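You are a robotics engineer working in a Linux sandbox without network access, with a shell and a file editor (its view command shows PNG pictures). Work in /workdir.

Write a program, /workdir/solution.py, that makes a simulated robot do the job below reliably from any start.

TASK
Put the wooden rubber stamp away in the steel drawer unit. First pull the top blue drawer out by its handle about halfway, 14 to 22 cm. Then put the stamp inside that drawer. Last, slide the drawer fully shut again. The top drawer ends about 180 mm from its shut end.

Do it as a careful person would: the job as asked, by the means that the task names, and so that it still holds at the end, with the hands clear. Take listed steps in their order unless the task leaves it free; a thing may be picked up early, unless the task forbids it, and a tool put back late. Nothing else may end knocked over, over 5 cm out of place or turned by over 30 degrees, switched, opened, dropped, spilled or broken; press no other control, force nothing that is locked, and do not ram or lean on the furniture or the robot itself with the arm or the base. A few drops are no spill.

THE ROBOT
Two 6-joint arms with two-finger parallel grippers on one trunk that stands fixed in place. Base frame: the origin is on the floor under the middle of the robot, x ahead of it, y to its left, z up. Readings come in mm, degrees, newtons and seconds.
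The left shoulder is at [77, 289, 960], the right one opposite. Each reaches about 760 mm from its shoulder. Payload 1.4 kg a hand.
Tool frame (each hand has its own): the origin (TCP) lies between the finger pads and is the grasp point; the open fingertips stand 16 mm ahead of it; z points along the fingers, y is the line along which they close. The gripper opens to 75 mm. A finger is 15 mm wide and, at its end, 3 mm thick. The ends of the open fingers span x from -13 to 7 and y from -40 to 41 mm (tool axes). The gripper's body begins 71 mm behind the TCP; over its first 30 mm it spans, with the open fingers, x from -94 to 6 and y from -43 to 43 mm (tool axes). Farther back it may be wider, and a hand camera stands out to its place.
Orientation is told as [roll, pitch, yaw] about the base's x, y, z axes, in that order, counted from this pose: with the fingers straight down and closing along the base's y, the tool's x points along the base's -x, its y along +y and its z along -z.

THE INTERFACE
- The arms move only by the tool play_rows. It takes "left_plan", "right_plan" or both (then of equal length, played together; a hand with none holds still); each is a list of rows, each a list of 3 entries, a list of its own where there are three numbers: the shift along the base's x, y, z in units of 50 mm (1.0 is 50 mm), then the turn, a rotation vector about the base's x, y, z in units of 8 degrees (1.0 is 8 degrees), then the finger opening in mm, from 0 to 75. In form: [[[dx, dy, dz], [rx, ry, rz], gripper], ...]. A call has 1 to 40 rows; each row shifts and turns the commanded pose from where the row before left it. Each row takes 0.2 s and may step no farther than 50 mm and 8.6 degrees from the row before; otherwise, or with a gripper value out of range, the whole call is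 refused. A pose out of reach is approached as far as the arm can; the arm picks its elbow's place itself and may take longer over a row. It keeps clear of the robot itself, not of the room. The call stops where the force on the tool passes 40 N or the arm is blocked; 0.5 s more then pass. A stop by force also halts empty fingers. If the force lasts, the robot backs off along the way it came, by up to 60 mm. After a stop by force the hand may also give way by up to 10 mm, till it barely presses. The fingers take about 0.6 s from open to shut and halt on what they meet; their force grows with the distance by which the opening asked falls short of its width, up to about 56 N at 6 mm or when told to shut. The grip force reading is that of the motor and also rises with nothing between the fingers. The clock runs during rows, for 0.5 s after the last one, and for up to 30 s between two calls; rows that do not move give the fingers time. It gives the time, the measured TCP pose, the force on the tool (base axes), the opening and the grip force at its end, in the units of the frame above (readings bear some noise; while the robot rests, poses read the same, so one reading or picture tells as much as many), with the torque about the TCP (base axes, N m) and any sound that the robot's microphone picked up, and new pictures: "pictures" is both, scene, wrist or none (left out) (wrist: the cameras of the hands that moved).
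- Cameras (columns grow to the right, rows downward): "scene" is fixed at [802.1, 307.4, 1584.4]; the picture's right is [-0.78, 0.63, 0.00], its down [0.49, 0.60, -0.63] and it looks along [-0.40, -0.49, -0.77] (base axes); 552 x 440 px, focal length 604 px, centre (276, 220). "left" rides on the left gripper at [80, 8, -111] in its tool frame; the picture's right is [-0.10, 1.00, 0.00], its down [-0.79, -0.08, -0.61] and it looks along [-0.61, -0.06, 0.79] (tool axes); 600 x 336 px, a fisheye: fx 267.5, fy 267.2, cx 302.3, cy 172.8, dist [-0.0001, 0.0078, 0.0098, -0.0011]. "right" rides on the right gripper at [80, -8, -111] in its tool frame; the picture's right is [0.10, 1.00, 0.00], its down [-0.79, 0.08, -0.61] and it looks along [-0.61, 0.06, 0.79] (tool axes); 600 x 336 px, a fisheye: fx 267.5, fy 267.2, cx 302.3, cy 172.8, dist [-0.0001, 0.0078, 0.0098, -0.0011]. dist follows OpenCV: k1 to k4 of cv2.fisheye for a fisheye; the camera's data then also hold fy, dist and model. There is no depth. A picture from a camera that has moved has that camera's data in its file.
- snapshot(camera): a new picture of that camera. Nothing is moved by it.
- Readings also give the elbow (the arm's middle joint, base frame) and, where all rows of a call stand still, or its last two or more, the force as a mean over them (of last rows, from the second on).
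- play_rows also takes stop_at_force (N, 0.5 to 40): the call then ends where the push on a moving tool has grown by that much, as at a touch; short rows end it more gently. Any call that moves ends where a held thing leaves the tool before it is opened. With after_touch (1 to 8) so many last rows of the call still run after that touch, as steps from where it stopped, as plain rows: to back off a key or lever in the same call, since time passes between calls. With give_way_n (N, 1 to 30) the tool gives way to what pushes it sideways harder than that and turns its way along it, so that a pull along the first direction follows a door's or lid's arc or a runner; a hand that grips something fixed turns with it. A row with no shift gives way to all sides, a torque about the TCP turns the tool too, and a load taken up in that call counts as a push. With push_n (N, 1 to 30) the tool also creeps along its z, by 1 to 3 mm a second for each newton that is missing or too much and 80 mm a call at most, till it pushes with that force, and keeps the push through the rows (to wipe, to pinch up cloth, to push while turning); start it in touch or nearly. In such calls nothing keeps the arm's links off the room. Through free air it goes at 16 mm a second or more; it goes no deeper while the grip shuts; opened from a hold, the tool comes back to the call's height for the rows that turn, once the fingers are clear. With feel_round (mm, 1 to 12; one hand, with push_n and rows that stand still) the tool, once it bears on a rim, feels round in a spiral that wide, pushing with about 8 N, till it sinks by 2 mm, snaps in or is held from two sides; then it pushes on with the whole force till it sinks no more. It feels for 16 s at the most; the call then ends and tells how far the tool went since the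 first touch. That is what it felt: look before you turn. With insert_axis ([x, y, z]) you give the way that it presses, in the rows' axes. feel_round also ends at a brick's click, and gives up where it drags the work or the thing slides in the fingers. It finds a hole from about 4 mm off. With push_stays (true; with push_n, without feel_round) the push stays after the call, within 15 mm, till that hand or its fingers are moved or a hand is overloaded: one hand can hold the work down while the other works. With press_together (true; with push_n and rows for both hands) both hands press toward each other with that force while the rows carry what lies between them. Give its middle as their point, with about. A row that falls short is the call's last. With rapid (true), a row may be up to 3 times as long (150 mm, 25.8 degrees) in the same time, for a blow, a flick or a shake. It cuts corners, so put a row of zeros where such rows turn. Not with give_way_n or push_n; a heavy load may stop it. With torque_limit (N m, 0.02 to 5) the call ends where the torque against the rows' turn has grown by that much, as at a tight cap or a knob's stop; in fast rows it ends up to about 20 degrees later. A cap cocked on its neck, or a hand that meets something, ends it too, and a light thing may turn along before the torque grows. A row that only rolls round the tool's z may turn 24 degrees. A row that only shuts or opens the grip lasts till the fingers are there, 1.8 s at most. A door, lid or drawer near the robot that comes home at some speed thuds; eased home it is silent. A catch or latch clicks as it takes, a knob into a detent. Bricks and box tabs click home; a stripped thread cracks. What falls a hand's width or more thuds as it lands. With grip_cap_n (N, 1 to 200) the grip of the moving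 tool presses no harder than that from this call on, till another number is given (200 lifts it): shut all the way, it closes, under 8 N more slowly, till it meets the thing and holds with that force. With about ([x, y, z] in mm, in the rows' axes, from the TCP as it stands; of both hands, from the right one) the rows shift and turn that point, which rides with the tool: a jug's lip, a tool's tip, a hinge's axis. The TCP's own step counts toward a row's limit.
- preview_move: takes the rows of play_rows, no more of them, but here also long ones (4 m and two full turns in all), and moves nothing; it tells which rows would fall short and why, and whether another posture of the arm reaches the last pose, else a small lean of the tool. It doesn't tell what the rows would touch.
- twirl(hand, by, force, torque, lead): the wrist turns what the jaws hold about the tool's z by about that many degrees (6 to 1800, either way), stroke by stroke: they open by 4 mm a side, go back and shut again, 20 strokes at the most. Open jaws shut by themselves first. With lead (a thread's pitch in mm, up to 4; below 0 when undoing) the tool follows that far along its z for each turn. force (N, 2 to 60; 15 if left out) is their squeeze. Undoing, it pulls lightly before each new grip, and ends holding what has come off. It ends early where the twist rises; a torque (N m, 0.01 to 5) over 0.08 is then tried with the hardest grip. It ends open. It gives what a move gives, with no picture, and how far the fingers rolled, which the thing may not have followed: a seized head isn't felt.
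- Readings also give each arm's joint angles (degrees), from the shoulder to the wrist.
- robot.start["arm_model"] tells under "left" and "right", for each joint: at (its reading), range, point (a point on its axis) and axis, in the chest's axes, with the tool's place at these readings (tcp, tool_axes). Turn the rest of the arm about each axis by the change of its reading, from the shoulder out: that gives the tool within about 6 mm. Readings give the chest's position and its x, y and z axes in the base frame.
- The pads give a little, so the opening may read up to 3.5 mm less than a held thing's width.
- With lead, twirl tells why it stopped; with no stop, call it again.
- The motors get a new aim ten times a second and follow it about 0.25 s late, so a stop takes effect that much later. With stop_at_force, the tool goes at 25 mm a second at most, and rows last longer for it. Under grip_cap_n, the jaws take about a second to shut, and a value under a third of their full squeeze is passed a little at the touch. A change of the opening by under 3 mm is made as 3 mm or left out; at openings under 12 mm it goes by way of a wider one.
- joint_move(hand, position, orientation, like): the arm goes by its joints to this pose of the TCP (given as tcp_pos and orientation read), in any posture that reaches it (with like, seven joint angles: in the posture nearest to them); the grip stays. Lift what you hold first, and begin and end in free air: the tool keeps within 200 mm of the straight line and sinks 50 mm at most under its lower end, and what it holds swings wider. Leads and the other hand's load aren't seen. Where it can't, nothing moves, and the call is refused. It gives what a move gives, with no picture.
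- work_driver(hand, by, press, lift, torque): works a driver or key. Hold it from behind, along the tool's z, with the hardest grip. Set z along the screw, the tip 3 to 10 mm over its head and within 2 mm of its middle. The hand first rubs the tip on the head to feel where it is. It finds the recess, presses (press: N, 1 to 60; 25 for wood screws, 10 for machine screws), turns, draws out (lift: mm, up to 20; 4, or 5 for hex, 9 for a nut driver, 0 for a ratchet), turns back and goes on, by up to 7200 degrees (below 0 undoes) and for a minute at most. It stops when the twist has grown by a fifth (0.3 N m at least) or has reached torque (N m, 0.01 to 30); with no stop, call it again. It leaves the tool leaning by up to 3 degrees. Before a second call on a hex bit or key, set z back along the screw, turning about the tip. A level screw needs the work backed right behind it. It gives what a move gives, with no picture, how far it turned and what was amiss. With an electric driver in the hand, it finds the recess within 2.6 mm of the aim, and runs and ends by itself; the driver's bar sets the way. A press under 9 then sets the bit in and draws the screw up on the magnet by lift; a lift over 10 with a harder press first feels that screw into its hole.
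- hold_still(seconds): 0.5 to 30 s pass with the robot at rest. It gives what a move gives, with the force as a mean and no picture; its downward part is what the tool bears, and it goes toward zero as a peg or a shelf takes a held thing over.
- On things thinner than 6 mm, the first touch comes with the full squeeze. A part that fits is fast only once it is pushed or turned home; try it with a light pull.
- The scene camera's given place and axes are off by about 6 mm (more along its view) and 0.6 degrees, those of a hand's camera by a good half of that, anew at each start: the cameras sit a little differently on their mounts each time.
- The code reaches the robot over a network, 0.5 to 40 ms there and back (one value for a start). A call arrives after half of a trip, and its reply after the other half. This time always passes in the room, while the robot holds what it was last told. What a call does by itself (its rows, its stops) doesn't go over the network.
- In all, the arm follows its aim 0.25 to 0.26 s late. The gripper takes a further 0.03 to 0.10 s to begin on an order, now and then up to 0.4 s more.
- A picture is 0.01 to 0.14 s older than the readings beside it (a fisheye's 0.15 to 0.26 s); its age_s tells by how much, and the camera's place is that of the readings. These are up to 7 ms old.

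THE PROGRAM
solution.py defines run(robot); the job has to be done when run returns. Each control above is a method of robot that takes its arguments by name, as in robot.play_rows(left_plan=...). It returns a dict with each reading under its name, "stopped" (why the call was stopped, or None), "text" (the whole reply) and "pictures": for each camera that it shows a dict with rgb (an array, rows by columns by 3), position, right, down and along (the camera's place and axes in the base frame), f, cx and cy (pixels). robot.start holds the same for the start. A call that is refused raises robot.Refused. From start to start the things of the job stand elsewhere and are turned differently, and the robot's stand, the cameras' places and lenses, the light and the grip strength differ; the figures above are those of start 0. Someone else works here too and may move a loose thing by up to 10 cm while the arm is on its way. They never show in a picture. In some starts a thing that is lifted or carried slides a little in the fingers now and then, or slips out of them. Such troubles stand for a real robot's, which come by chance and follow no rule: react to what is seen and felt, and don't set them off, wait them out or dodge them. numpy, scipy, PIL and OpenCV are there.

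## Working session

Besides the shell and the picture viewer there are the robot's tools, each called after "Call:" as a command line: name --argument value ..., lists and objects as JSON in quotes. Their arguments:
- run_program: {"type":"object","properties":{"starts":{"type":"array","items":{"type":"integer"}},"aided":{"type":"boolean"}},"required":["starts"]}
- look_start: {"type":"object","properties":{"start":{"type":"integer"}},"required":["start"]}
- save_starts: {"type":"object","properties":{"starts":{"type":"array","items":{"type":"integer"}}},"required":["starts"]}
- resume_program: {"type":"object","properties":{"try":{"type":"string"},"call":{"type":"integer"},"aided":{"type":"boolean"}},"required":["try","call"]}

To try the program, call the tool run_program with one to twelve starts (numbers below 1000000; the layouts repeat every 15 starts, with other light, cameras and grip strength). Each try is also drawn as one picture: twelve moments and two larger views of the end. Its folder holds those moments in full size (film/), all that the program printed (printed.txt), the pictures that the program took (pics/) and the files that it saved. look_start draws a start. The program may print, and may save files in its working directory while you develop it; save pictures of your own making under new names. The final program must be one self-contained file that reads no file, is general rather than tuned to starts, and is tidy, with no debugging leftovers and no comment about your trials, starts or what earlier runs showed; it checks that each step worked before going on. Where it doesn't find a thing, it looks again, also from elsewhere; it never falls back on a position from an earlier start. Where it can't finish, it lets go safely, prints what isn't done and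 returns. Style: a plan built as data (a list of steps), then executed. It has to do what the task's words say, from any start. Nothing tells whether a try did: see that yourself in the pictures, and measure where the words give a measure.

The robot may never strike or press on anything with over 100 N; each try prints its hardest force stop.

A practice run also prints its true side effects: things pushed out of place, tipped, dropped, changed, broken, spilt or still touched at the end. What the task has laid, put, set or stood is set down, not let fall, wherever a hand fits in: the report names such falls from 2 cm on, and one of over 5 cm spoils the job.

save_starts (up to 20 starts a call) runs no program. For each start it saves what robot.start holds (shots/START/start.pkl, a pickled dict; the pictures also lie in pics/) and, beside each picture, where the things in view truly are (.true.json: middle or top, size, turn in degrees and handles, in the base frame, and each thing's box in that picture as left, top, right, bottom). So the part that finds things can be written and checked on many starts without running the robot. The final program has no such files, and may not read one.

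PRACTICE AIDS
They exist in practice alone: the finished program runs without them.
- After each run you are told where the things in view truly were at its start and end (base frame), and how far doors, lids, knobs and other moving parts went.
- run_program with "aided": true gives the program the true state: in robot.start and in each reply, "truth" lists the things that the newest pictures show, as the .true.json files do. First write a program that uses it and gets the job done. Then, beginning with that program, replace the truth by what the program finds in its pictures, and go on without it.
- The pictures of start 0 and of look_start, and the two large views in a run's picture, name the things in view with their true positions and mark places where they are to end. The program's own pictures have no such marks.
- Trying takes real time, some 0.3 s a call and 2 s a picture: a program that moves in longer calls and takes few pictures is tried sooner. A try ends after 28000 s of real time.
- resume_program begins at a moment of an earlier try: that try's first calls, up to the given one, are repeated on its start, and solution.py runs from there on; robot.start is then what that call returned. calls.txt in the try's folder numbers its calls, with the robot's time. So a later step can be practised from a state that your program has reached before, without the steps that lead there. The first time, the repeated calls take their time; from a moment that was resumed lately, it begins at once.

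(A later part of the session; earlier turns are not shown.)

```bash
cd /workdir && cat src/c_unit.py src/d_search.py
```

```text
# ---------------------------------------------------------------- finding the drawer unit

LIGHT, BLUE, STEEL = range(3)


def unit_edges():
    """The unit's visible edges: (from, to, inner side, colour map, seen face, unseen face, moves)."""
    none, edges = np.zeros(3), []

    def rectangle(middle, one, two, face, kind, moves):
        for across, along in ((one, two), (-one, two), (two, one), (-two, one)):
            edges.append((middle + across - along, middle + across + along, -unit(across), kind, face, none, moves))

    def outline(corners, moves, skipped):
        middle, half = (corners[0] + corners[1]) / 2, (corners[1] - corners[0]) / 2
        for seen, unseen in itertools.permutations((EX, -EX, EY, -EY, EZ, -EZ), 2):
            if seen @ unseen == 0 and not any(max(seen @ face, unseen @ face) > 0 for face in skipped):
                at, along = middle + (seen + unseen) * half, np.cross(seen, unseen) * half
                edges.append((at - along, at + along, -unseen, BLUE, seen, unseen, moves))

    rectangle(np.array([(SLAB_FRONT + SLAB_BACK) / 2, 0, TOP_Z]), EX * (SLAB_FRONT - SLAB_BACK) / 2,
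              EY * SLAB_HALF, EZ, LIGHT, False)
    lip = np.array([SLAB_FRONT, 0, SLAB_Z])
    edges.append((lip - EY * FRONT_HALF, lip + EY * FRONT_HALF, EZ, LIGHT, EX, none, False))
    rim = np.array([FRONT_U, 0, PANEL_TOP])
    edges.append((rim - EY * FRONT_HALF, rim + EY * FRONT_HALF, -EX, LIGHT, unit(EX), -EZ, True))
    outline(unit_boxes(0)[2], True, [-EZ])
    outline(unit_boxes(0)[3], False, [EZ])
    for label_z, bar_z in ((LABEL_Z, BAR_Z), (MID_LABEL_Z, MID_BAR_Z), (LOW_LABEL_Z, LOW_BAR_Z)):
        moves = bar_z == BAR_Z
        rectangle(np.array([FRONT_U, 0, label_z]), EY * LABEL_HALF_V, EZ * LABEL_HALF_Z, EX, LIGHT, moves)
        bars = [((0, 12 - BAR_HALF, bar_z), (0, BAR_HALF - 12, bar_z))]
        bars += [((FRONT_U + 6, v, bar_z), (-12, v, bar_z)) for v in (-BAR_HALF, BAR_HALF)]
        for ends in np.array(bars, float):
            edges += [(*ends, none, STEEL, none, none, moves), (*ends[::-1], none, STEEL, none, none, moves)]
    return edges


class EdgePoints:
    """Points along the unit's edges that a view shows, with their pixels and inward normals."""

    def __init__(self, view, camera, opening, spacing):
        parts = []
        for start, end, inner, kind, seen, unseen, moves in unit_edges():
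            if moves and kind == LIGHT and unseen.any() and opening < 40:
                continue
            start, end = start + EX * opening * moves, end + EX * opening * moves
            sight = unit(camera.p - (start + end) / 2)
            if (seen.any() and sight @ seen < 0.04) or (unseen.any() and sight @ unseen > 0):
                continue
            length = np.linalg.norm(end - start)
            shares = (np.arange(60) + 0.5) / 60
            line = start + shares[:, None] * (end - start)
            pixels = view.pixels(camera, line)
            run = np.r_[0, np.cumsum(np.minimum(np.linalg.norm(np.diff(pixels, axis=0), axis=1), 60))]
            count = int(np.clip(run[-1] / spacing, 2, 60))
            points = start + np.interp((np.arange(count) + 0.5) / count * run[-1], run, shares)[:, None] * (end - start)
            along = np.tile((end - start) / length, (count, 1))
            inward = np.tile(inner, (count, 1))
            if kind == STEEL:
                inward = unit(np.cross(along, points - camera.p))
                points = points - BAR_RADIUS * inward
            parts.append(np.c_[points, along, inward, np.full(count, kind), np.full(count, moves)])
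        table = np.vstack(parts) if parts else np.zeros((0, 11))
        points = table[:, :3]
        pixels = view.pixels(camera, points)
        keep = view.shows(pixels) & ((points - camera.p) @ camera.R[:, 2] > 10)
        for low, high in unit_boxes(opening):
            keep &= ray_box(camera.p, points - camera.p, low + 0.5, high - 0.5)[0] > 1
        table = table[keep]
        self.points, self.pixels = points[keep], pixels[keep]
        self.kind, self.moves = table[:, 9].astype(int), table[:, 10]
        along = unit(view.pixels(camera, self.points + table[:, 3:6]) - self.pixels)
        inward = view.pixels(camera, self.points + table[:, 6:9]) - self.pixels
        across = along[:, ::-1] * (1, -1)
        self.normals = across * np.sign((across * inward).sum(1))[:, None]


class UnitFit:
    """Fits the camera's pose in the unit's frame, and the drawer's opening, to the edges in a view."""

    def __init__(self, view):
        self.view = view
        self.maps = np.dstack([view.light / 0.35, np.clip(view.blue_green, -0.1, 0.35) / 0.25,
                               -np.clip(view.green_red + 0.5 * view.blue_green, 0, 0.6) / 0.25])
        self.slopes = {}

    def _slopes(self, blur):
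        """Column and row slopes of each map, scaled so that a clear step gives about one."""
        if blur not in self.slopes:
            smooth = cv2.GaussianBlur(self.maps, (0, 0), blur) * (2.5 * (blur ** 2 + 1) ** 0.5)
            inside = cv2.erode(self.view.usable, np.ones((3, 3), np.uint8))[..., None]
            self.slopes[blur] = [cv2.Sobel(smooth, cv2.CV_32F, *order, scale=1 / 8) * inside
                                 for order in ((1, 0), (0, 1))]
        return self.slopes[blur]

    def _response(self, edges, pixels, blur):
        """How clearly the expected step shows at pixels (..., points, 2)."""
        index = np.arange(len(edges.kind))
        across, down = (sample(slope, pixels)[..., index, edges.kind] for slope in self._slopes(blur))
        normal_x, normal_y = edges.normals.T
        return across * normal_x + down * normal_y - 0.5 * np.abs(across * normal_y - down * normal_x)

    def _pivot(self, camera):
        return camera.p if self.view.mount is None else (camera @ self.view.mount.inverse()).p

    def _shifted_pixels(self, edges, camera, steps):
        """Pixels of the edge points for each of many steps of (shift, turn, opening)."""
        pivot, turns = self._pivot(camera), turn(steps[:, 3:6])
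        places = turns @ (camera.p - pivot) + pivot + steps[:, :3]
        points = edges.points + (steps[:, 6:] * edges.moves)[..., None] * EX
        return self.view.project((points - places[:, None]) @ (turns @ camera.R))

    def _offset(self, camera, opening, guess):
        return np.r_[self._pivot(camera) - self._pivot(guess[0]), turn_between(guess[0].R, camera.R), opening - guess[1]]

    def search(self, guess, spread, seed):
        """A random search that narrows in on the best match, from blurred maps to sharp ones."""
        random = np.random.default_rng(seed)
        camera, opening = guess
        scatter = np.diag(spread ** 2)
        for blur in (7, 7, 5, 5, 3, 3, 2, 2)[2 * (seed % 3):]:
            edges = EdgePoints(self.view, camera, opening, 12)
            if len(edges.kind) < 10:
                break
            steps = random.multivariate_normal(np.zeros(7), scatter, 700)
            steps[0] = 0
            match = np.tanh(np.maximum(self._response(edges, self._shifted_pixels(edges, camera, steps), blur), 0))
            stray = (((steps + self._offset(camera, opening, guess)) / spread) ** 2).sum(1)
            best = steps[np.argsort(0.002 * stray - match.mean(1))[:25]]
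            step = best[:8].mean(0)
            scatter = 0.75 * np.cov(best.T) + 0.15 * scatter
            camera, opening = camera.nudged(step, self._pivot(camera)), opening + step[6]
        return camera, opening

    def matches(self, edges, reach):
        """For each edge point, how far along its normal the picture's edge lies, and how clear it is."""
        offsets = np.arange(-reach, reach + 0.25, 0.5)
        response = self._response(edges, edges.pixels + offsets[:, None, None] * edges.normals, 1)
        best = (np.tanh(response / 2) * np.exp(-0.5 * (offsets[:, None] / reach) ** 2)).argmax(0)
        index = np.arange(len(best))
        for _ in range(3):
            near = np.clip(best + np.array([[0], [-1], [1]]), 0, len(offsets) - 1)
            best = near[response[near, index].argmax(0), index]
        clear = np.clip((response[best, index] - 0.15) / 0.45, 0, 1) * (np.abs(offsets[best]) < reach)
        return offsets[best], clear

    def polish(self, camera, opening, guess, spread):
        """Least squares on the nearest edges; gives the pose, the opening and how many points fit."""
        probes = np.diag([0.5, 0.5, 0.5, 0.002, 0.002, 0.002, 0.5])
        for reach in (6, 5, 4, 3, 3, 3):
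            edges = EdgePoints(self.view, camera, opening, 6)
            if len(edges.kind) < 10:
                return camera, opening, 0.0, 0.0
            offsets, clear = self.matches(edges, reach)
            moved = self._shifted_pixels(edges, camera, probes) - edges.pixels
            slopes = (moved * edges.normals).sum(-1).T / np.diag(probes)
            step = np.zeros(7)
            for _ in range(4):
                weights = 0.3 * clear / (1 + ((offsets - slopes @ step) / (reach / 3)) ** 2) ** 2
                system = (slopes.T * weights) @ slopes + np.diag(spread ** -2.0)
                pull = slopes.T @ (weights * offsets) - self._offset(camera, opening, guess) / spread ** 2
                step = np.linalg.solve(system, pull)
            camera, opening = camera.nudged(step, self._pivot(camera)), opening + step[6]
        fitting = clear * np.exp(-0.5 * ((offsets - slopes @ step) / 1.2) ** 2)
        return camera, opening, fitting.sum(), fitting.mean()

    def solve(self, camera, opening, shift, degrees, slide, tries=3):
        """The best fit near a guess that may be off by about `shift`, `degrees` and `slide`."""
        guess, spread = (camera, opening), np.r_[[shift] * 3, [np.radians(degrees)] * 3, max(slide, 0.01)]
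        starts = [guess] + [self.search(guess, spread, seed) for seed in range(tries)]
        fits = [self.polish(*start, guess, spread) for start in starts]
        return max(fits, key=lambda fit: fit[2] * fit[3])


def face_evidence(view, pixels):
    """How well pixels go with the unit's blue front, its grey top and its grey sides."""
    light, blue_red, blue_green, green_red = (
        sample(layer, pixels) for layer in (view.light, view.blue_red, view.blue_green, view.green_red))
    blue = (blue_red > 0.4) & (blue_green > 0.12) & (green_red > 0.45 * blue_green)
    green = (green_red > 0.1) & (blue_green < -0.04)
    red = green_red < -0.15
    bright = ~blue & ~green & ~red & (light > np.log(100))
    front = 3.0 * blue - 2.0 * green - 1.0 * bright - 1.0 * red
    top = 0.7 * bright + 0.7 * red - 2.0 * green - 3.0 * blue
    side = -0.5 * green - 0.3 * bright - 0.5 * red
    return np.stack([front, side, top], -1)


def rough_unit_poses(views, count):
    """The floor poses of the unit that explain the colours of the views best."""
    low, high = box((SLAB_BACK, FRONT_U), (-SLAB_HALF, SLAB_HALF), (FRONTS_BOTTOM, TOP_Z))
    probes = []
    for view in views:
        rows, columns = np.mgrid[5:view.usable.shape[0]:13, 5:view.usable.shape[1]:13]
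        pixels = np.stack([columns.ravel(), rows.ravel()], -1).astype(float)
        pixels = pixels[view.shows(pixels)]
        probes.append((view.camera.p, view.rays(pixels) @ view.camera.R.T, face_evidence(view, pixels)))

    def scores(places, yaw):
        total, axes = np.zeros(len(places)), turn(yaw * EZ)
        for origin, rays, evidence in probes:
            origins = ((origin - places) @ axes).astype(np.float32)[:, None]
            local = (rays @ axes).astype(np.float32)
            depth, face = ray_box(origins, local, low.astype(np.float32), high.astype(np.float32))
            face = np.where((face == 0) & (local[:, 0] > 0), 1, face)
            total += (evidence[np.arange(len(rays)), face] * np.isfinite(depth)).sum(1)
        return total

    def best_place(xs, ys, yaw):
        places = np.array(list(itertools.product(xs, ys, [0.0])))
        total = scores(places, yaw)
        return total.max(), *places[total.argmax(), :2], yaw

    coarse = sorted((best_place(np.arange(100, 750, 45.0), np.arange(-540, 550, 45.0), yaw)
                     for yaw in np.radians(np.arange(60, 301, 15))), reverse=True)
    near = np.arange(-36, 37, 9.0)
    fine = [max(best_place(x + near, y + near, yaw + more) for more in np.radians(np.arange(-9, 10, 3)))
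            for _, x, y, yaw in coarse[:count]]
    return [floor_pose(*found[1:]) for found in sorted(fine, reverse=True)]


def surveyed_unit(sightings):
    """The unit's floor pose from (view, camera pose in the unit's frame, weight) sightings."""
    def misfit(x, y, yaw):
        place, errors = floor_pose(x, y, yaw), []
        for view, camera, weight in sightings:
            seen = place @ camera
            if view.mount is None:
                errors += [(seen.p - view.camera.p) / 9, turn_between(view.camera.R, seen.R) / np.radians(0.6)]
            else:
                errors += [((seen @ view.mount.inverse()).p - view.tool.p) / 7,
                           turn_between(view.camera.R, seen.R) / np.radians(2.5)]
            errors[-2:] = [weight * error for error in errors[-2:]]
        return np.concatenate(errors)

    view, camera, _ = max(sightings, key=lambda sighting: sighting[2])
    first = view.camera @ camera.inverse()
    middle = first((0, 0, BAR_Z))
    guess = (middle[0], middle[1], np.arctan2(first.R[1, 0], first.R[0, 0]))
    return floor_pose(*least_squares(lambda numbers: misfit(*numbers), guess, loss="soft_l1", x_scale=(5, 5, 0.01)).x)


def find_unit(views):
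    """The unit's floor pose and the sightings that show it, or None where no view shows it clearly."""
    fits = [UnitFit(view) for view in views]
    for place in rough_unit_poses(views, 3):
        for shift, degrees in ((22, 4), (10, 3)):
            sightings = []
            for fit in fits:
                view = fit.view
                camera, _, count, share = fit.solve(place.inverse() @ view.camera, 0, shift, degrees, 0, tries=6)
                edges = EdgePoints(view, camera, 0, 6)
                if count > 60 and share > 0.5 and (edges.kind != LIGHT).sum() > 25:
                    sightings.append((view, camera, min(1.0, count / 200)))
            if not sightings:
                break
            place = surveyed_unit(sightings)
        if any(weight > 0.6 for _, _, weight in sightings):
            return place, sightings
    return None
```

```bash
cd /workdir && cat src/e_stamp.py src/f_clutter.py src/g_arm.py
```

```text
# ---------------------------------------------------------------- finding the stamp

def ring(radius, z, count=16):
    angles = np.arange(count) * 2 * np.pi / count
    return np.stack([radius * np.cos(angles), radius * np.sin(angles), np.full(count, float(z))], -1)


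def stamp_parts():
    """The wooden block, neck and knob, each as the corners of a convex body."""
    block = np.array(list(itertools.product(*((-half, half) for half in BLOCK_HALF), (-59, -44))))
    knob = [ring(KNOB_RADIUS * np.cos(up), KNOB_RADIUS * np.sin(up), 20) for up in np.radians(range(-30, 91, 15))]
    return [block, np.vstack([ring(8, -44), ring(7, -26)]), np.vstack(knob + [ring(7, -26)])]


STAMP_PARTS = stamp_parts()
STAMP_POINTS = np.vstack(STAMP_PARTS + [STAMP_PARTS[0] - 3 * EZ * (STAMP_PARTS[0][:, 2:] < -50)])
STAMP_MIDDLE = np.array([0.0, 0.0, -28.0])
RESTS = {"standing": np.eye(3), "on its side": turn_deg(EX, 87), "on its end": turn_deg(EY, 72) @ np.eye(3)}


def wood_share(view):
    """Per pixel, from 0 to 1: how much it has the colour of the stamp's wood."""
    warm, yellow = -view.green_red, -view.blue_green
    wooden = (warm > 0.35 * yellow) & (warm < 1.45 * yellow) & (warm < 0.5) & (yellow < 0.72)
    return (np.clip((warm + yellow - 0.13) / 0.34, 0, 1) * wooden).astype(np.float32)


class StampFit:
    """Matches the stamp's outline with one patch of wood colour in a view."""

    def __init__(self, view, camera, wood, patch, seen):
        self.view, self.camera = view, camera
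        rows, columns = np.nonzero(patch)
        self.middle = np.array([columns.mean(), rows.mean()])
        margin = int(1.2 * np.sqrt(len(rows))) + 6
        self.corner = np.maximum([columns.min() - margin, rows.min() - margin], 0)
        window = np.s_[self.corner[1]:rows.max() + margin, self.corner[0]:columns.max() + margin]
        self.zoom = int(np.clip(90 / np.sqrt(len(rows)), 1, 4))
        self.wood, self.seen = (cv2.resize(layer[window].astype(np.float32), None, fx=self.zoom, fy=self.zoom)
                                for layer in (wood * cv2.dilate(patch, np.ones((5, 5), np.uint8)), seen))
        self.wood *= self.seen
        self.area = self.wood.sum()

    def outline(self, stamp):
        drawn = np.zeros(self.wood.shape, np.uint8)
        for part in STAMP_PARTS:
            pixels = (self.view.pixels(self.camera, stamp(part)) - self.corner + 0.5) * self.zoom - 0.5
            cv2.fillConvexPoly(drawn, cv2.convexHull(np.round(pixels * 8).astype(np.int32)), 1, cv2.LINE_8, 3)
        return drawn > 0

    def overlap(self, stamp):
        drawn = self.outline(stamp)
        common = self.wood[drawn].sum()
        return common / (self.seen[drawn].sum() + self.area - common + 1e-6)

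    def share_seen(self, stamp):
        return float(sample(self.seen, (self.view.pixels(self.camera, stamp(STAMP_POINTS)) - self.corner) * self.zoom).mean())

    def resting(self, support_z, rest, yaw):
        """The stamp at rest on a level surface, with its middle under the middle of the patch."""
        axes = turn(yaw * EZ) @ rest
        middle = axes @ STAMP_MIDDLE
        height = support_z - (STAMP_POINTS @ axes.T)[:, 2].min() + middle[2]
        ray = self.camera.R @ self.view.rays(self.middle)
        return Pose(self.camera.p + ray * (height - self.camera.p[2]) / min(ray[2], -1e-3) - middle, axes)

    def refine(self, stamp, moves, costs=None):
        """Pattern search along `moves` (rows of shift and turn); `costs` hold it near where it began."""
        costs = np.zeros(len(moves)) if costs is None else np.asarray(costs)

        def score(amounts):
            return self.overlap(stamp.nudged(amounts @ moves, stamp.p)) - costs @ amounts ** 2

        amounts = np.zeros(len(moves))
        best = score(amounts)
        for size in (2, 1, 0.5, 0.25, 0.12):
            for _ in range(8):
                before = best
                for step in size * np.vstack([np.eye(len(moves)), -np.eye(len(moves))]):
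                    tried = score(amounts + step)
                    if tried > best:
                        best, amounts = tried, amounts + step
                if best <= before:
                    break
        return stamp.nudged(amounts @ moves, stamp.p), best

    def at_rest(self, support_z):
        """The best pose at rest on a surface: (overlap, kind of rest, pose)."""
        sight = self.camera.R @ self.view.rays(self.middle)
        moves = np.array([[3, 0, 0, 0, 0, 0], [0, 3, 0, 0, 0, 0], [0, 0, 0, 0, 0, 0.15], [*(3 * sight), 0, 0, 0]])
        found = []
        for kind, rest in RESTS.items():
            yaws = np.radians(np.arange(0, 180 if kind == "standing" else 360, 20))
            guesses = sorted((self.resting(support_z, rest, yaw) for yaw in yaws), key=self.overlap)
            for guess in guesses[-2:]:
                stamp, overlap = self.refine(guess, moves, (0, 0, 0, 0.004))
                found.append((overlap, kind, stamp))
        return max(found, key=lambda fit: fit[0])


def wood_patches(view, camera, opening):
    """A StampFit for each of the larger patches of wood colour in a view."""
    wood = wood_share(view)
    mask = cv2.morphologyEx(((wood > 0.5) & (view.usable > 0)).astype(np.uint8), cv2.MORPH_OPEN, np.ones((2, 2)))
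    robot = (view.light < np.log(75)) & (np.abs(view.blue_red) < 0.2) & (view.mount is None)
    seen = (view.usable > 0) & ~(cv2.morphologyEx(robot.astype(np.uint8), cv2.MORPH_OPEN, np.ones((7, 7))) > 0)
    count, labels, stats, _ = cv2.connectedComponentsWithStats(cv2.dilate(mask, np.ones((5, 5), np.uint8)))
    patches = [mask * (labels == label) for label in 1 + np.argsort(-stats[1:, cv2.CC_STAT_AREA])[:8]]
    return [StampFit(view, camera, wood, patch, seen) for patch in patches if patch.sum() >= 60]


StampSighting = collections.namedtuple("StampSighting", "pose rest in_drawer overlap share_seen distance")


def find_stamp(view, camera, opening):
    """The stamp at rest on the unit's top or in its drawer, or None."""
    supports = [(False, TOP_Z, box((SLAB_BACK, SLAB_FRONT + 15), (-SLAB_HALF - 15, SLAB_HALF + 15), (0, 2000)))]
    if opening > 60:
        supports.append((True, FLOOR_Z, box((WELL_BACK + opening, WELL_FRONT + opening), (-WELL_HALF, WELL_HALF), (0, 2000))))
    found = []
    for fit in wood_patches(view, camera, opening):
        for in_drawer, support_z, region in supports:
            guess = fit.resting(support_z, np.eye(3), 0.0)
            if box_distance(guess.p, *region) > 40 or fit.overlap(guess) < 0.15:
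                continue
            overlap, rest, stamp = fit.at_rest(support_z)
            middle = stamp(STAMP_MIDDLE)
            hidden = any(ray_box(camera.p, middle - camera.p, *part)[0] < 1 for part in unit_boxes(opening)[1:3])
            if overlap > 0.55 and not hidden and box_distance(middle, *region) < 0:
                found.append(StampSighting(stamp, rest, in_drawer, overlap, fit.share_seen(stamp),
                                           np.linalg.norm(stamp.p - camera.p)))
    return max(found, key=lambda sighting: sighting.overlap * min(1, sighting.share_seen + 0.3), default=None)


# ---------------------------------------------------------------- other things on the unit and in the drawer

def plane_grid(us, vs):
    return np.stack(np.meshgrid(us, vs, [0.0], indexing="ij"), -1)[:, :, 0]


class Clutter:
    """Gathers where the red tray and the spray bottle stand on the unit's top."""

    def __init__(self):
        self.grid = plane_grid(np.arange(SLAB_BACK, SLAB_FRONT, 6), np.arange(-SLAB_HALF, SLAB_HALF, 6))
        self.tray = np.zeros(self.grid.shape[:2], bool)
        self.bottle_votes = np.zeros(self.grid.shape[:2], np.float32)

    def add(self, view, camera):
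        warm, yellow = -view.green_red, -view.blue_green
        red = (warm > 0.45) & (yellow < 0.35 * warm)
        orange = (warm > 0.35) & (yellow > 0.55) & (yellow > 0.6 * warm)
        white = (np.abs(view.blue_red) < 0.3) & (np.abs(view.blue_green) < 0.12) & (view.light > np.log(90))
        cold = view.green_red > 0.13

        def share(mask, heights):
            pixels = view.pixels(camera, self.grid[:, :, None] + np.outer(TOP_Z + np.array(heights), EZ))
            return sample((mask & (view.usable > 0)).astype(np.float32), pixels).mean(-1)

        columns = (share(red, (6, 25, 45, 64)) > 0.9).astype(np.uint8)
        self.tray |= cv2.morphologyEx(columns, cv2.MORPH_OPEN, np.ones((4, 4))) > 0
        body = (130, 150, 170, 190)
        collar = share(cv2.dilate(orange.astype(np.uint8), np.ones((3, 3))) > 0, (212, 218, 224))
        votes = collar * share(white, body) - share(cold | red, body + (218, 255))
        self.bottle_votes += cv2.GaussianBlur(votes.astype(np.float32), (0, 0), 1.0)

    def boxes(self, cautious=False):
        """Boxes round the things; `cautious` allows for a bottle not yet seen, level with the tray."""
        found = []
        if self.tray.any():
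            cells = self.grid[self.tray]
            found.append((cells.min(0) + (-12, -12, TOP_Z), cells.max(0) + (12, 12, TOP_Z + 72)))
        if self.bottle_votes.max() > 0.4:
            middle = self.grid.reshape(-1, 3)[self.bottle_votes.argmax()]
            found.append((middle + (-65, -50, TOP_Z), middle + (65, 50, TOP_Z + 275)))
        elif cautious and found:
            found.append(box((SLAB_BACK, found[0][1][0] - 40), (-SLAB_HALF, SLAB_HALF), (TOP_Z, TOP_Z + 275)))
        return found


class DrawerFloor:
    """Gathers which parts of the drawer's floor are bare, in the frame of the shut drawer."""

    CELL = 2.0

    def __init__(self):
        self.us = np.arange(WELL_FRONT - 230, WELL_FRONT, self.CELL)
        self.vs = np.arange(-WELL_HALF, WELL_HALF, self.CELL)
        self.marks = np.zeros((len(self.us), len(self.vs)), np.float32)
        self.seen = np.zeros(self.marks.shape, bool)

    def add(self, view, camera, opening):
        points = plane_grid(self.us + opening, self.vs) + FLOOR_Z * EZ
        pixels = view.pixels(camera, points)
        seen = view.shows(pixels)
        for part in unit_boxes(opening)[1:3] + well_walls(opening):
            seen &= ray_box(camera.p, points - camera.p, *part)[0] > 1
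        seen = cv2.erode(seen.astype(np.uint8), np.ones((9, 9)), borderValue=0) > 0
        light = sample(view.light, pixels)
        detail = np.abs(cv2.GaussianBlur(light, (0, 0), 0.8) - cv2.GaussianBlur(light, (0, 0), 2.0))
        marks = np.clip(detail / 0.02 - 0.75, 0, 1) * (sample(wood_share(view), pixels) < 0.2)
        self.marks = np.where(seen & ~self.seen, marks, self.marks)
        self.seen |= seen

    def crowding(self, points):
        """From 0 up: how much lies within a stamp's reach of points on the floor."""
        across = np.arange(-26, 27) * self.CELL
        disc = np.clip((52 - np.hypot(across[:, None], across)) / 18, 0, 1)
        crowd = cv2.filter2D(np.where(self.seen, self.marks, 0.03).astype(np.float32), -1, disc / disc.sum())
        return sample(crowd, (points[..., 1::-1] - (self.vs[0], self.us[0])) / self.CELL)


# ---------------------------------------------------------------- the arms

class Arm:
    """Closed-form kinematics. Angles: heading, shoulder, elbow, wrist pitch, wrist yaw, roll."""

    def __init__(self, start, hand):
        model = start["arm_model"][hand]
        chest = Pose(start["chest position"], np.array(start["chest axes"]).T)
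        base, shoulder, _, elbow, wrist, on_yaw, on_roll = chest(model["point"])
        tool = chest @ Pose(model["tcp"], np.array(model["tool_axes"]).T)
        yaw_axis = chest.R @ model["axis"][5]
        centre = on_roll + tool.R[:, 2] * ((on_yaw - on_roll) @ tool.R[:, 2])
        centre = on_yaw + yaw_axis * ((centre - on_yaw) @ yaw_axis)
        self.base = np.array([base[0], base[1], shoulder[2]])
        self.lead = np.linalg.norm((shoulder - base)[:2])
        self.upper, self.fore, self.neck = (np.linalg.norm(link) for link in
                                            (elbow - shoulder, wrist - elbow, centre - wrist))
        self.crank = np.radians(model["at"][3]) - np.arccos(unit(elbow - shoulder) @ unit(wrist - elbow))
        self.centre = tool.inverse()(centre)
        limits = np.radians(model["range"])[[0, 1, 3, 4, 5, 6]]
        limits[0] = np.radians((-140, 140))
        limits[2, 0] = self.crank
        limits[4] -= limits[4].mean()
        self.limits = limits

    def solve(self, places, axes):
        """Joint angles for tool poses, and the degrees left to the nearest joint limit (below 0: no reach)."""
        centre = places + axes @ self.centre - self.base
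        heading = np.arctan2(centre[..., 1], centre[..., 0])
        ahead, aside = self._plane(heading)
        x, z = axes[..., 0], axes[..., 2]
        pitch = np.arctan2((z * ahead).sum(-1), z[..., 2]) % (2 * np.pi)
        out = (centre * ahead).sum(-1) - self.lead - self.neck * np.sin(pitch)
        up = centre[..., 2] - self.neck * np.cos(pitch)
        cosine = (out ** 2 + up ** 2 - self.upper ** 2 - self.fore ** 2) / (2 * self.upper * self.fore)
        bend = np.arccos(np.clip(cosine, -1, 1))
        shoulder = np.arctan2(out, up) - np.arctan2(self.fore * np.sin(bend), self.upper + self.fore * np.cos(bend))
        elbow = bend + self.crank
        crest = self._along(ahead, pitch - np.pi / 2)
        angles = np.stack([heading, shoulder, elbow, pitch - shoulder - elbow,
                           np.arcsin(np.clip((z * aside).sum(-1), -1, 1)),
                           np.arctan2(-(x * np.cross(z, crest)).sum(-1), -(x * crest).sum(-1))], -1)
        return angles, np.where(cosine < 1, self.slack(angles), -90 * cosine)

    def slack(self, angles):
        room = np.degrees(np.minimum(angles - self.limits[:, 0], self.limits[:, 1] - angles))
        return (room * (1, 1, 0.5, 1, 1, 1)).min(-1)

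    @staticmethod
    def _plane(heading):
        ahead = np.stack([np.cos(heading), np.sin(heading), 0 * heading], -1)
        return ahead, np.cross(EZ, ahead)

    @staticmethod
    def _along(ahead, angle):
        return np.sin(angle)[..., None] * ahead + np.cos(angle)[..., None] * EZ

    def forward(self, angles):
        """The tool's places and axes, and the arm's links as spheres (centres, radii)."""
        heading, shoulder, elbow, wrist, yaw, roll = np.moveaxis(angles, -1, 0)
        ahead, aside = self._plane(heading)
        at_shoulder = self.base + self.lead * ahead
        at_elbow = at_shoulder + self.upper * self._along(ahead, shoulder)
        at_wrist = at_elbow + self.fore * self._along(ahead, shoulder + elbow - self.crank)
        pitch = shoulder + elbow + wrist
        neck, crest = self._along(ahead, pitch), self._along(ahead, pitch - np.pi / 2)
        centre = at_wrist + self.neck * neck
        z = np.cos(yaw)[..., None] * neck + np.sin(yaw)[..., None] * aside
        x = -np.cos(roll)[..., None] * crest - np.sin(roll)[..., None] * np.cross(z, crest)
        axes = np.stack([x, np.cross(z, x), z], -1)
        forearm = at_elbow + 60 * self._along(ahead, shoulder + elbow - np.pi / 2)
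        links = [(at_shoulder + share * (at_elbow - at_shoulder), 28) for share in (0.45, 0.7)]
        links += [(forearm + share * (at_wrist - forearm), 28) for share in (0.2, 0.4, 0.6, 0.8)]
        links += [(at_elbow, 42), (forearm, 40), (at_wrist, 40)]
        links += [(centre + crest * out, 31) for out in (45, 62, 78)]
        links += [(centre + z * down, 30) for down in (-22, 0, 25, 50, 68)]
        return (centre - axes @ self.centre, axes,
                np.stack([link[0] for link in links], -2), np.array([link[1] for link in links], float))


def gripper_spheres(width, held=None):
    """The gripper, its camera and a held stamp as spheres in the tool frame (centres, radii)."""
    parts = [(90, 0, -116, 19), (60, 0, -116, 7), (30, 0, -116, 7)]
    for side in (1, -1):
        parts += [(x, side * (width / 2 + 18), -62, 8) for x in (3, -28, -56, -84)]
        parts += [(-30, side * (width / 2 + 8), -35, 7), (-3, side * (width / 2 + 2), 0, 7)]
        parts += [(x, side * 36, z, 7) for x in (0, -44, -87) for z in (-78, -94)]
    if held is not None:
        parts += [(*held((x, 0, -48)), 15) for x in (-19, 0, 19)]
    parts = np.array(parts, float)
    return parts[:, :3], parts[:, 3]


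def eased(rows):
    """Shares of a way, one for each row, that begin and end gently; `rows` is its length at full speed."""
    ramp = [speed for speed in (0.35, 0.7) if rows > 2 * speed + 0.5]
    speeds = np.array(ramp + [1.0] * max(int(np.ceil(rows - 2 * sum(ramp))), 0 if ramp else 1) + ramp[::-1])
    return np.cumsum(speeds) / speeds.sum()


def stand_distance(points):
    """How far points are from the robot's own platform, column and mast."""
    return np.min([box_distance(points, *part) for part in (
        box((-110, 150), (-430, 430), (785, 850)), box((-70, 70), (-70, 70), (0, 800)),
        box((-90, 0), (-40, 40), (850, 1600)))], 0)
```

```bash
cd /workdir && cat src/h_hand.py src/i_cell.py src/j_plan.py
```

```text
class Hand:
    """One arm: its commanded pose, how far its readings are off, and its moves."""

    def __init__(self, cell, name):
        self.cell, self.name = cell, name
        self.arm = Arm(cell.reading, name)
        self.command = self.read()
        self.width = float(np.clip(cell.reading[name + "_width"], 0, OPEN))
        self.shift, self.twist = np.zeros(3), np.eye(3)
        self.seen_at = None
        self.held = None
        self.parked = False

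    def read(self):
        return tool_pose(self.cell.reading, self.name)

    def gap(self):
        return self.cell.reading[self.name + "_width"]

    def pose(self):
        """Where the tool really is, in the unit's frame."""
        read = self.read()
        return self.cell.unit.inverse() @ Pose(read.p + self.shift, self.twist @ read.R)

    def as_read(self, places, axes):
        """What the readings would be with the tool at these poses of the unit's frame."""
        return self.cell.unit(places) - self.shift, self.twist.T @ self.cell.unit.R @ axes

    def aim(self, pose):
        return Pose(*self.as_read(pose.p, pose.R))

    def learn(self, view, camera):
        """Takes the readings' error from the camera's pose in the unit's frame."""
        real = self.cell.unit @ camera @ view.mount.inverse()
        self.shift, self.twist, self.seen_at = real.p - view.tool.p, real.R @ view.tool.R.T, view.tool

    def angles(self):
        return self.arm.solve(self.command.p, self.command.R)[0]

    def spheres(self, angles, width):
        """The tool's places, and the links and gripper as spheres, as the readings would have them."""
        places, axes, links, link_radii = self.arm.forward(angles)
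        parts, part_radii = gripper_spheres(width, self.held)
        gripper = np.einsum("...ij,kj->...ki", axes, parts)
        return places[..., None, :], links, gripper, np.r_[link_radii, part_radii]

    def margins(self, angles, width, boxes, room=15.0, other=True):
        """For sets of joint angles, the tightest clearance as a share of a comfortable one."""
        places, links, gripper, radii = self.spheres(angles, width)
        read = np.concatenate([links, places + gripper], -2).astype(np.float32)
        real = np.concatenate([links, places + gripper @ self.twist.T], -2) + self.shift
        real = self.cell.unit.inverse()(real).astype(np.float32)
        shares = [self.arm.slack(angles) / 10, ((stand_distance(read) - radii).min(-1) - SELF_GAP) / 12]
        shares += [(box_distance(real, *part) - radii).min(-1) / room for part in boxes]
        if other:
            partner = self.cell.partner(self)
            place, links, gripper, partner_radii = partner.spheres(partner.angles(), partner.width)
            gaps = cdist(read.reshape(-1, 3), np.vstack([links, place + gripper])) - partner_radii
            shares.append(((gaps.min(-1).reshape(read.shape[:-1]) - radii).min(-1) - SELF_GAP) / 20)
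        return np.min(shares, 0)

    def pose_margins(self, places, axes, width, boxes, room=15.0):
        """The same for tool poses in the unit's frame, with the other arm taken as out of the way."""
        places, axes = self.as_read(places, axes)
        angles, slack = self.arm.solve(places, axes)
        margins = np.minimum(slack / 10, 0)
        margins[slack > 0] = self.margins(angles[slack > 0], width, boxes, room, other=False)
        return margins

    def play(self, poses, width=None, rest=0, **options):
        """Plays commanded poses as rows; gives why the call was stopped, or None."""
        self.width = self.width if width is None else float(width)
        self.parked = False
        rows, before = [], self.command
        for pose in list(poses) + [(list(poses) or [before])[-1]] * rest:
            rows.append([((pose.p - before.p) / 50).tolist(),
                         (np.degrees(turn_between(before.R, pose.R)) / 8).tolist(), self.width])
            before = pose
        for first in range(0, len(rows), 40):
            self.cell.reading = self.cell.robot.play_rows(**{self.name + "_plan": rows[first:first + 40]}, **options)
            if self.cell.reading["stopped"]:
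                self.command = self.read()
                return self.cell.reading["stopped"]
        self.command = before
        return None

    def line(self, goal, step, **options):
        """A straight move of the commanded pose, at most `step` mm a row, eased at both ends."""
        distance, degrees = self.command.apart(goal)
        return self.play([self.command.toward(goal, share) for share in eased(max(distance / step, degrees / 6))],
                         **options)

    def move(self, pose, step=15, **options):
        """A straight move through free air to a pose of the unit's frame."""
        stopped = self.line(self.aim(pose), step, **options)
        if stopped:
            raise Failure(f"the {self.name} hand was stopped: {stopped}")

    def settle(self, pose, tolerance=1.5):
        """Leads the soft joints on until the readings put the tool at a pose of the unit's frame."""
        goal = self.aim(pose)
        for _ in range(5):
            read = self.read()
            distance, degrees = read.apart(goal)
            if distance < tolerance and degrees < 1.5:
                return
            lead = self.command.p - goal.p + 0.8 * (goal.p - read.p)
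            lead *= min(1, 12 / (np.linalg.norm(lead) + 1e-9))
            if self.line(Pose(goal.p + lead, goal.R), 10):
                raise Failure(f"the {self.name} hand met something")

    def grip(self, width, **options):
        self.play([], width, rest=2, **options)

    def relax(self):
        """Takes the command back to where the tool is, so that the arm bears no load."""
        self.line(self.read(), 10)

    def route(self, goal, boxes, width):
        """The corners, in joint space, of a clear way to the joint angles `goal`."""
        start, random = self.angles(), np.random.default_rng(0)
        ends = self.margins(np.array([start, goal]), width, boxes, TRANSIT_ROOM)
        shares = np.linspace(0, 1, 14)[:, None]
        best = (-np.inf, None)
        for scatter, count in ((0, 1), (8, 120), (16, 200), (28, 300), (45, 400)):
            noise = np.radians(scatter) * random.normal(size=(2, count, 6))
            noise[1] = 0.6 * noise[0] + 0.6 * noise[1]
            vias = [start + share * (goal - start) + wobble for share, wobble in zip((0.25, 0.75), noise)]
            corners = np.stack([np.tile(start, (count, 1)), *vias, np.tile(goal, (count, 1))], 1)
            ways = np.concatenate([corners[:, None, k] + shares * (corners[:, None, k + 1] - corners[:, None, k])
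                                   for k in range(3)], 1)
            needed = np.minimum(1.0, np.minimum(ends[0] + 2 * np.linalg.norm(ways - start, axis=-1),
                                                ends[1] + 2 * np.linalg.norm(ways - goal, axis=-1)) - 0.1)
            spare = np.minimum((self.margins(ways, width, boxes, TRANSIT_ROOM) - needed).min(1), 0)
            worth = spare - 0.01 * np.linalg.norm(np.diff(corners, axis=1), axis=-1).sum(1)
            if worth.max() > best[0]:
                best = (worth.max(), corners[worth.argmax()], spare[worth.argmax()])
            if best[2] > -0.1:
                break
        if best[2] < -0.55:
            raise Failure(f"no clear way for the {self.name} hand")
        return best[1]

    def travel(self, goal, width, boxes=None):
        """Goes round everything to a pose given as the readings would have it."""
        angles, slack = self.arm.solve(goal.p, goal.R)
        if slack < 0:
            raise Failure(f"the {self.name} hand can't reach its goal")
        boxes = self.cell.obstacles() if boxes is None else boxes
        corners = self.route(angles, boxes, max(width, self.width))
        dense = np.vstack([np.linspace(a, b, 30, endpoint=False) for a, b in zip(corners, corners[1:])] + [angles])
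        places, axes = self.arm.forward(dense)[:2]
        turns = Rotation.from_matrix(axes[1:] @ axes[:-1].transpose(0, 2, 1)).magnitude()
        rows = np.max([np.linalg.norm(np.diff(places, axis=0), axis=1) / 32, np.degrees(turns) / 7,
                       np.degrees(np.abs(np.diff(dense, axis=0))).max(1) / 8], 0)
        run = np.r_[0, np.cumsum(rows)]
        way = np.stack([np.interp(eased(run[-1]) * run[-1], run, joint) for joint in dense.T], -1)
        stopped = self.play([Pose(*pose) for pose in zip(*self.arm.forward(way)[:2])], width)
        distance, degrees = self.read().apart(goal)
        if stopped or distance > 25 or degrees > 6:
            self.command = self.read()
            raise Failure(f"the {self.name} hand didn't get to its goal ({stopped or 'it fell short'})")

    def park(self):
        """Goes up and out to its own side."""
        if not self.parked:
            options = np.radians([(np.sign(self.arm.base[1]) * heading, shoulder, elbow, 70, 0, 0) for heading in
                                  (30, 45, 15, 60) for shoulder, elbow in ((0, 95), (-15, 95), (-20, 85))])
            margins = self.margins(options, self.width, self.cell.obstacles(), 40.0)
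            self.travel(Pose(*self.arm.forward(options[np.minimum(margins, 1).argmax()])[:2]), self.width)
            self.parked = True


# ---------------------------------------------------------------- what is known of the workplace

class Cell:
    """The robot, its hands and all that has been seen so far."""

    def __init__(self, robot):
        self.robot, self.reading = robot, robot.start
        self.unit = None
        self.opening = 0.0
        self.scene_camera = None
        self.stamp = None
        self.stamp_put_down = False
        self.clutter, self.floor = Clutter(), DrawerFloor()
        self.hands = [Hand(self, name) for name in HANDS]
        self.lenses = {name: View(robot.start, name) for name in HANDS}
        self.worker = None

    def partner(self, hand):
        return self.hands[1 - self.hands.index(hand)]

    def employ(self, hand):
        """Clears the way for one hand."""
        self.partner(hand).park()
        self.worker = hand

    def view(self, camera):
        return View({**self.reading, "pictures": self.robot.snapshot(camera=camera)["pictures"]}, camera)

    def furniture(self, opening):
        """The unit with its open drawer, and the room beside it, where other furniture may stand."""
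        floor = box((WELL_BACK + opening, PANEL_BACK + opening), (-WELL_HALF, WELL_HALF), (PANEL_BOTTOM, FLOOR_Z))
        beside = [box((SLAB_BACK, -80), sides, (0, 800)) for sides in ((-900, -330), (330, 900))]
        return unit_boxes(opening) + beside + (well_walls(opening) + [floor] if opening > 30 else [])

    def obstacles(self, stamp=True):
        handle = box((FRONT_U + self.opening, BAR_RADIUS + self.opening), (-87, 87), (BAR_Z - 6, BAR_Z + 6))
        boxes = self.furniture(self.opening) + self.clutter.boxes() + [handle]
        if stamp and self.stamp is not None and not self.stamp.in_drawer:
            corners = self.stamp.pose(STAMP_POINTS)
            boxes.append((corners.min(0), corners.max(0)))
        return boxes

    def look(self, hand, slide=0.0):
        """Takes a picture with a hand and corrects its pose by the unit's edges.

        Gives the view, the camera's pose in the unit's frame, and whether the edges were found.
        With `slide`, the drawer may be about that far from where it is believed, and is measured.
        """
        hand.play([], rest=1)
        view = self.view(hand.name)
        near = hand.seen_at is not None and np.all(np.less(hand.seen_at.apart(view.tool), (130, 25)))
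        guess = hand.pose() @ view.mount
        camera, opening, count, share = UnitFit(view).solve(
            guess, self.opening, *((4, 1.5) if near else (8, 3)), slide, tries=3 if near else 6)
        found = count > 45 and share > 0.4
        if found:
            hand.learn(view, camera)
            self.clutter.add(view, camera)
            self.opening = opening if slide else self.opening
        return view, camera if found else guess, found

    def look_for_stamp(self):
        """Looks with the fixed camera; gives the sighting, or None."""
        view = self.view("scene")
        sighting = find_stamp(view, self.scene_camera, self.opening)
        return sighting if sighting and sighting.share_seen > 0.8 and sighting.overlap > 0.68 else None


# ---------------------------------------------------------------- choosing hands and poses

def grid(*values):
    """Every combination of the values, as one array for each."""
    return [column.ravel().astype(float) for column in np.meshgrid(*values, indexing="ij")]


def turns_about(axis, degrees):
    return turn(np.radians(degrees)[..., None] * axis)


def handle_axes(flip, lean, sway):
    """Fingers from above that close across the bar: leaning out from the front and swaying along the bar."""
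    return turns_about(EY, lean) @ turns_about(EZ, -90 * flip) @ TOOL_DOWN @ turns_about(EY, sway)


def at_bar(axes, flip, along, opening, out=0.0, back=0.0):
    """The tool's places with the bar between the pads, or `out` mm behind them, or `back` mm ahead of them."""
    bar = np.stack(np.broadcast_arrays(opening, along, BAR_Z), -1)
    return bar + (flip * out)[..., None] * axes[..., 1] + (3 - back) * axes[..., 2]


HandleGrip = collections.namedtuple("HandleGrip", "hand flip lean sway along reach")


def grip_pose(grip, opening, out=0.0, back=0.0, lean=None):
    flip, lean, sway = np.array([grip.flip, grip.lean if lean is None else lean, grip.sway])
    axes = handle_axes(flip, lean, sway)
    return Pose(at_bar(axes, flip, grip.along, opening, out, back), axes)


def plan_pull(cell):
    """The hand and grip for the handle, and how far out that grip can pull."""
    flip, lean, sway, along = grid((1, -1), range(6, 49, 3), range(-30, 31, 10), (-35, 0, 35))
    axes, things = handle_axes(flip, lean, sway), cell.clutter.boxes()
    cost = 0.004 * np.abs(lean - 27) + 0.003 * np.abs(sway) + 0.001 * np.abs(along)
    choices = []
    for hand in cell.hands:
        def margins(opening, back, width, room=15.0):
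            return hand.pose_margins(at_bar(axes, flip, along, opening, back=back), axes, width,
                                     cell.furniture(opening) + things, room)

        least = np.min([margins(cell.opening, back, AROUND_BAR) for back in (0, 35, 70)], 0)
        for reach in np.append(np.arange(PULL - 90, PULL, 15), PULL):
            least = np.min([least, margins(reach + 15, 0, 12), margins(reach, 50, AROUND_BAR)], 0)
            worth = np.minimum(least, 1.4) - cost - (reach < PULL) * (0.45 + 0.002 * (PULL - reach))
            best = worth.argmax()
            choices.append((worth[best], least[best],
                            HandleGrip(hand, flip[best], lean[best], sway[best], along[best], reach)))
    _, margin, grip = max(choices, key=lambda choice: choice[0])
    if margin < 0.1:
        raise Failure("neither hand reaches the handle")
    return grip


def plan_hook(cell, grip):
    """Near the robot's stand: how to go on, more upright, with one finger behind the bar. None if no further."""
    flip, lean, sway = grid([grip.flip], np.arange(-2, grip.lean + 1, 1.0), grip.sway + np.array((-10, 0, 10, 20)))
    axes = handle_axes(flip, lean, sway)
    for reach in np.arange(PULL, cell.opening + 4, -4):
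        places = at_bar(axes, flip, grip.along, reach, out=HOOKED)
        margins = np.minimum(grip.hand.pose_margins(places, axes, AROUND_BAR, cell.furniture(reach), 12.0),
                             grip.hand.pose_margins(places + 3 * EX, axes, AROUND_BAR, []))
        best = (np.minimum(margins, 1.2) - 0.004 * np.abs(sway - grip.sway)).argmax()
        if margins[best] > 0.3:
            return grip._replace(lean=lean[best], sway=sway[best], reach=reach)
    return None


def push_lean(first_lean, travelled):
    """A hand that has to begin upright leans out as the drawer makes room."""
    return first_lean + np.maximum(22 - first_lean, 0) * np.clip(travelled / 110, 0, 1)


def plan_push(cell):
    """The hand and pose that push on the handle with shut fingers."""
    flip, lean, sway, along = grid((1, -1), range(-8, 33, 2), range(-30, 31, 10), (-35, 0, 35))
    cost = 0.008 * np.abs(lean - 22) + 0.004 * np.abs(sway) + 0.001 * np.abs(along)
    things, choices = cell.clutter.boxes(), []
    stations = [(cell.opening, PUSHING + 8, back) for back in (0, 30, 60)]
    stations += [(opening, PUSHING, 0) for opening in np.linspace(cell.opening, 0, 5)] + [(0, PUSHING + 25, 60)]
    for hand in cell.hands:
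        least = np.inf
        for opening, out, back in stations:
            axes = handle_axes(flip, push_lean(lean, cell.opening - opening), sway)
            least = np.minimum(least, hand.pose_margins(at_bar(axes, flip, along, opening, out, back), axes, SHUT,
                                                        cell.furniture(opening) + things))
        worth = np.minimum(least, 1.3) - cost + 0.15 * (hand is cell.worker)
        best = worth.argmax()
        choices.append((worth[best], least[best], HandleGrip(hand, flip[best], lean[best], sway[best], along[best], 0)))
    _, margin, grip = max(choices, key=lambda choice: choice[0])
    if margin < -0.3:
        raise Failure("neither hand reaches the open drawer's handle")
    return grip


def plan_set_down(cell, hand, held, level, yaws=np.arange(0, 360, 15)):
    """The best tool pose, and its worth, for setting the stamp down in the drawer.

    `held` is the stamp's pose in the tool frame, and `level` are tool axes with which it would rest.
    """
    far, near = SLAB_FRONT + 45, WELL_FRONT + cell.opening - 42
    yaw, u, v = grid(yaws, np.linspace(far, max(near, far), 5), np.arange(-135, 136, 15))
    axes = turns_about(EZ, yaw) @ level
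    corners = (Pose(axes=level) @ held)(STAMP_POINTS)
    middle = np.append((corners.min(0) + corners.max(0))[:2] / 2, corners[:, 2].min())
    spots = np.stack([u, v, 0 * u + FLOOR_Z], -1)
    places = spots - turns_about(EZ, yaw) @ middle
    boxes = unit_boxes(cell.opening) + well_walls(cell.opening) + cell.clutter.boxes()
    bounds = 12 * cell.floor.crowding(spots - cell.opening * EX) + 0.001 * np.abs(u - (far + near) / 2)
    walls = np.min([u - SLAB_FRONT, WELL_FRONT + cell.opening - u, WELL_HALF - np.abs(v)], 0)
    least = np.minimum((walls - np.linalg.norm((corners - middle)[:, :2], axis=1).max()) / 10, 1.4)
    for rise in (0, 50, 110, 170, TOP_Z + CARRY_ABOVE - FLOOR_Z):
        alive = least > -0.2
        least[alive] = np.minimum(least[alive], hand.pose_margins(places[alive] + rise * EZ, axes[alive], OFF_KNOB, boxes))
    roll = hand.arm.solve(*hand.as_read(places, axes))[0][:, 5]
    worth = least - np.minimum(bounds, 0.7) - 0.05 * np.abs(roll) - (least < 0.3)
    best = worth.argmax()
    return Pose(places[best], axes[best]), worth[best], least[best]


def pick_pose(sighting, axes):
    """The tool's pose for taking the stamp by its knob; at a lying stamp the fingertips stay off the surface."""
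    place = sighting.pose.p - axes @ KNOB_IN_TOOL
    if sighting.rest != "standing":
        place = sighting.pose.p - axes @ (KNOB_IN_TOOL[0], 0, 3)
    return Pose(place, axes)


def pick_way(sighting, pose):
    """The poses from which the hand looks at the stamp and goes down to it."""
    if not sighting.in_drawer:
        return [pose.shifted(-HOVER * pose.R[:, 2]), pose]
    return [pose.shifted(rise * EZ) for rise in (TOP_Z + 50 - pose.p[2], 120, HOVER, 0)]


def pick_width(sighting):
    return OFF_KNOB if sighting.in_drawer else ROUND_KNOB


def plan_pick(cell, sighting):
    """The hand and tool axes that can take the stamp and set it down in the drawer."""
    standing = sighting.rest == "standing"
    shank = sighting.pose.R[:, 2]
    yaws = np.arange(0, 360, 15.0) if standing else \
        np.degrees(np.arctan2(shank[1], shank[0])) + np.array([0, 180, -20, 160, 20, 200])
    boxes = unit_boxes(cell.opening)[1:3] + well_walls(cell.opening) + cell.clutter.boxes(cautious=True)
    options = []
    for hand, sway, lean in itertools.product(cell.hands, range(-40, 41, 10), (0, -8, 8, -16, 16)):
        axes = turns_about(EZ, yaws) @ TOOL_DOWN @ turn_deg(EY, sway) @ turn_deg(EX, lean)
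        ways = [pick_way(sighting, pick_pose(sighting, one)) for one in axes]
        places = np.array([[pose.p for pose in way + [way[-1].shifted(CARRY_ABOVE * EZ)]] for way in ways])
        least = hand.pose_margins(places, np.repeat(axes[:, None], places.shape[1], 1), pick_width(sighting),
                                  boxes, 15.0 if standing else 11.0).min(1)
        roll = hand.arm.solve(*hand.as_read(places[:, -1], axes))[0][:, 5]
        cost = 0.006 * abs(sway) + 0.012 * abs(lean) + 0.06 * np.abs(roll) + 0.1 * (hand is not cell.worker)
        worth = np.minimum(least, 1.5) - cost
        for best in np.argsort(-worth)[:1 if standing else 2]:
            options.append((worth[best], least[best], hand, axes[best]))
    chosen = (-np.inf, None, None)
    for worth, least, hand, axes in sorted(options, key=lambda option: -option[0])[:30]:
        if least < 0.15 or min(worth, 1.2) + 0.2 * worth <= chosen[0]:
            continue
        held = pick_pose(sighting, axes).inverse() @ sighting.pose
        _, place_worth, place_margin = plan_set_down(cell, hand, held, axes, np.arange(0, 360, 30))
        total = min(worth, place_worth) + 0.2 * worth
        if place_margin > 0.15 and total > chosen[0]:
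            chosen = (total, hand, axes)
    if chosen[1] is None:
        raise Failure("neither hand can take the stamp to the drawer")
    return chosen[1:]


def plan_view(cell, targets, hands, avoid=()):
    """The hand and the pose above the unit whose camera sees the points `targets` best."""
    middle = np.mean(targets, 0)
    yaw, tilt, back, height = grid(np.arange(0, 360, 20), (0, -15), (0, 50, 100, 150), (840, 880, 930))
    axes = turns_about(EZ, yaw) @ TOOL_DOWN @ turns_about(EY, tilt)
    places = middle * (1, 1, 0) + back[:, None] * axes[:, :, 0] * (1, 1, 0) + height[:, None] * EZ
    choices = []
    for hand in hands:
        view = cell.lenses[hand.name]
        cameras = places + axes @ view.mount.p
        pixels = view.project((targets - cameras[:, None]) @ (axes @ view.mount.R))
        shown = view.shows(pixels)
        for part in unit_boxes(cell.opening)[1:3]:
            shown &= ray_box(cameras[:, None], targets - cameras[:, None], *part)[0] > 1
        margins = hand.pose_margins(places, axes, OPEN, cell.obstacles(), TRANSIT_ROOM)
        effort = np.linalg.norm(hand.arm.solve(*hand.as_read(places, axes))[0] - hand.angles(), axis=1)
        worth = shown.mean(1) - 0.04 * effort - 0.0005 * height - 3 * np.maximum(1 - margins, 0)
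        for earlier in avoid:
            worth -= np.linalg.norm(cameras - earlier, axis=1) < 90
        best = worth.argmax()
        choices.append((worth[best], margins[best], hand, Pose(places[best], axes[best])))
    _, margin, hand, pose = max(choices, key=lambda choice: choice[0])
    if margin < 0.5:
        raise Failure("no place to look from")
    return hand, pose
```

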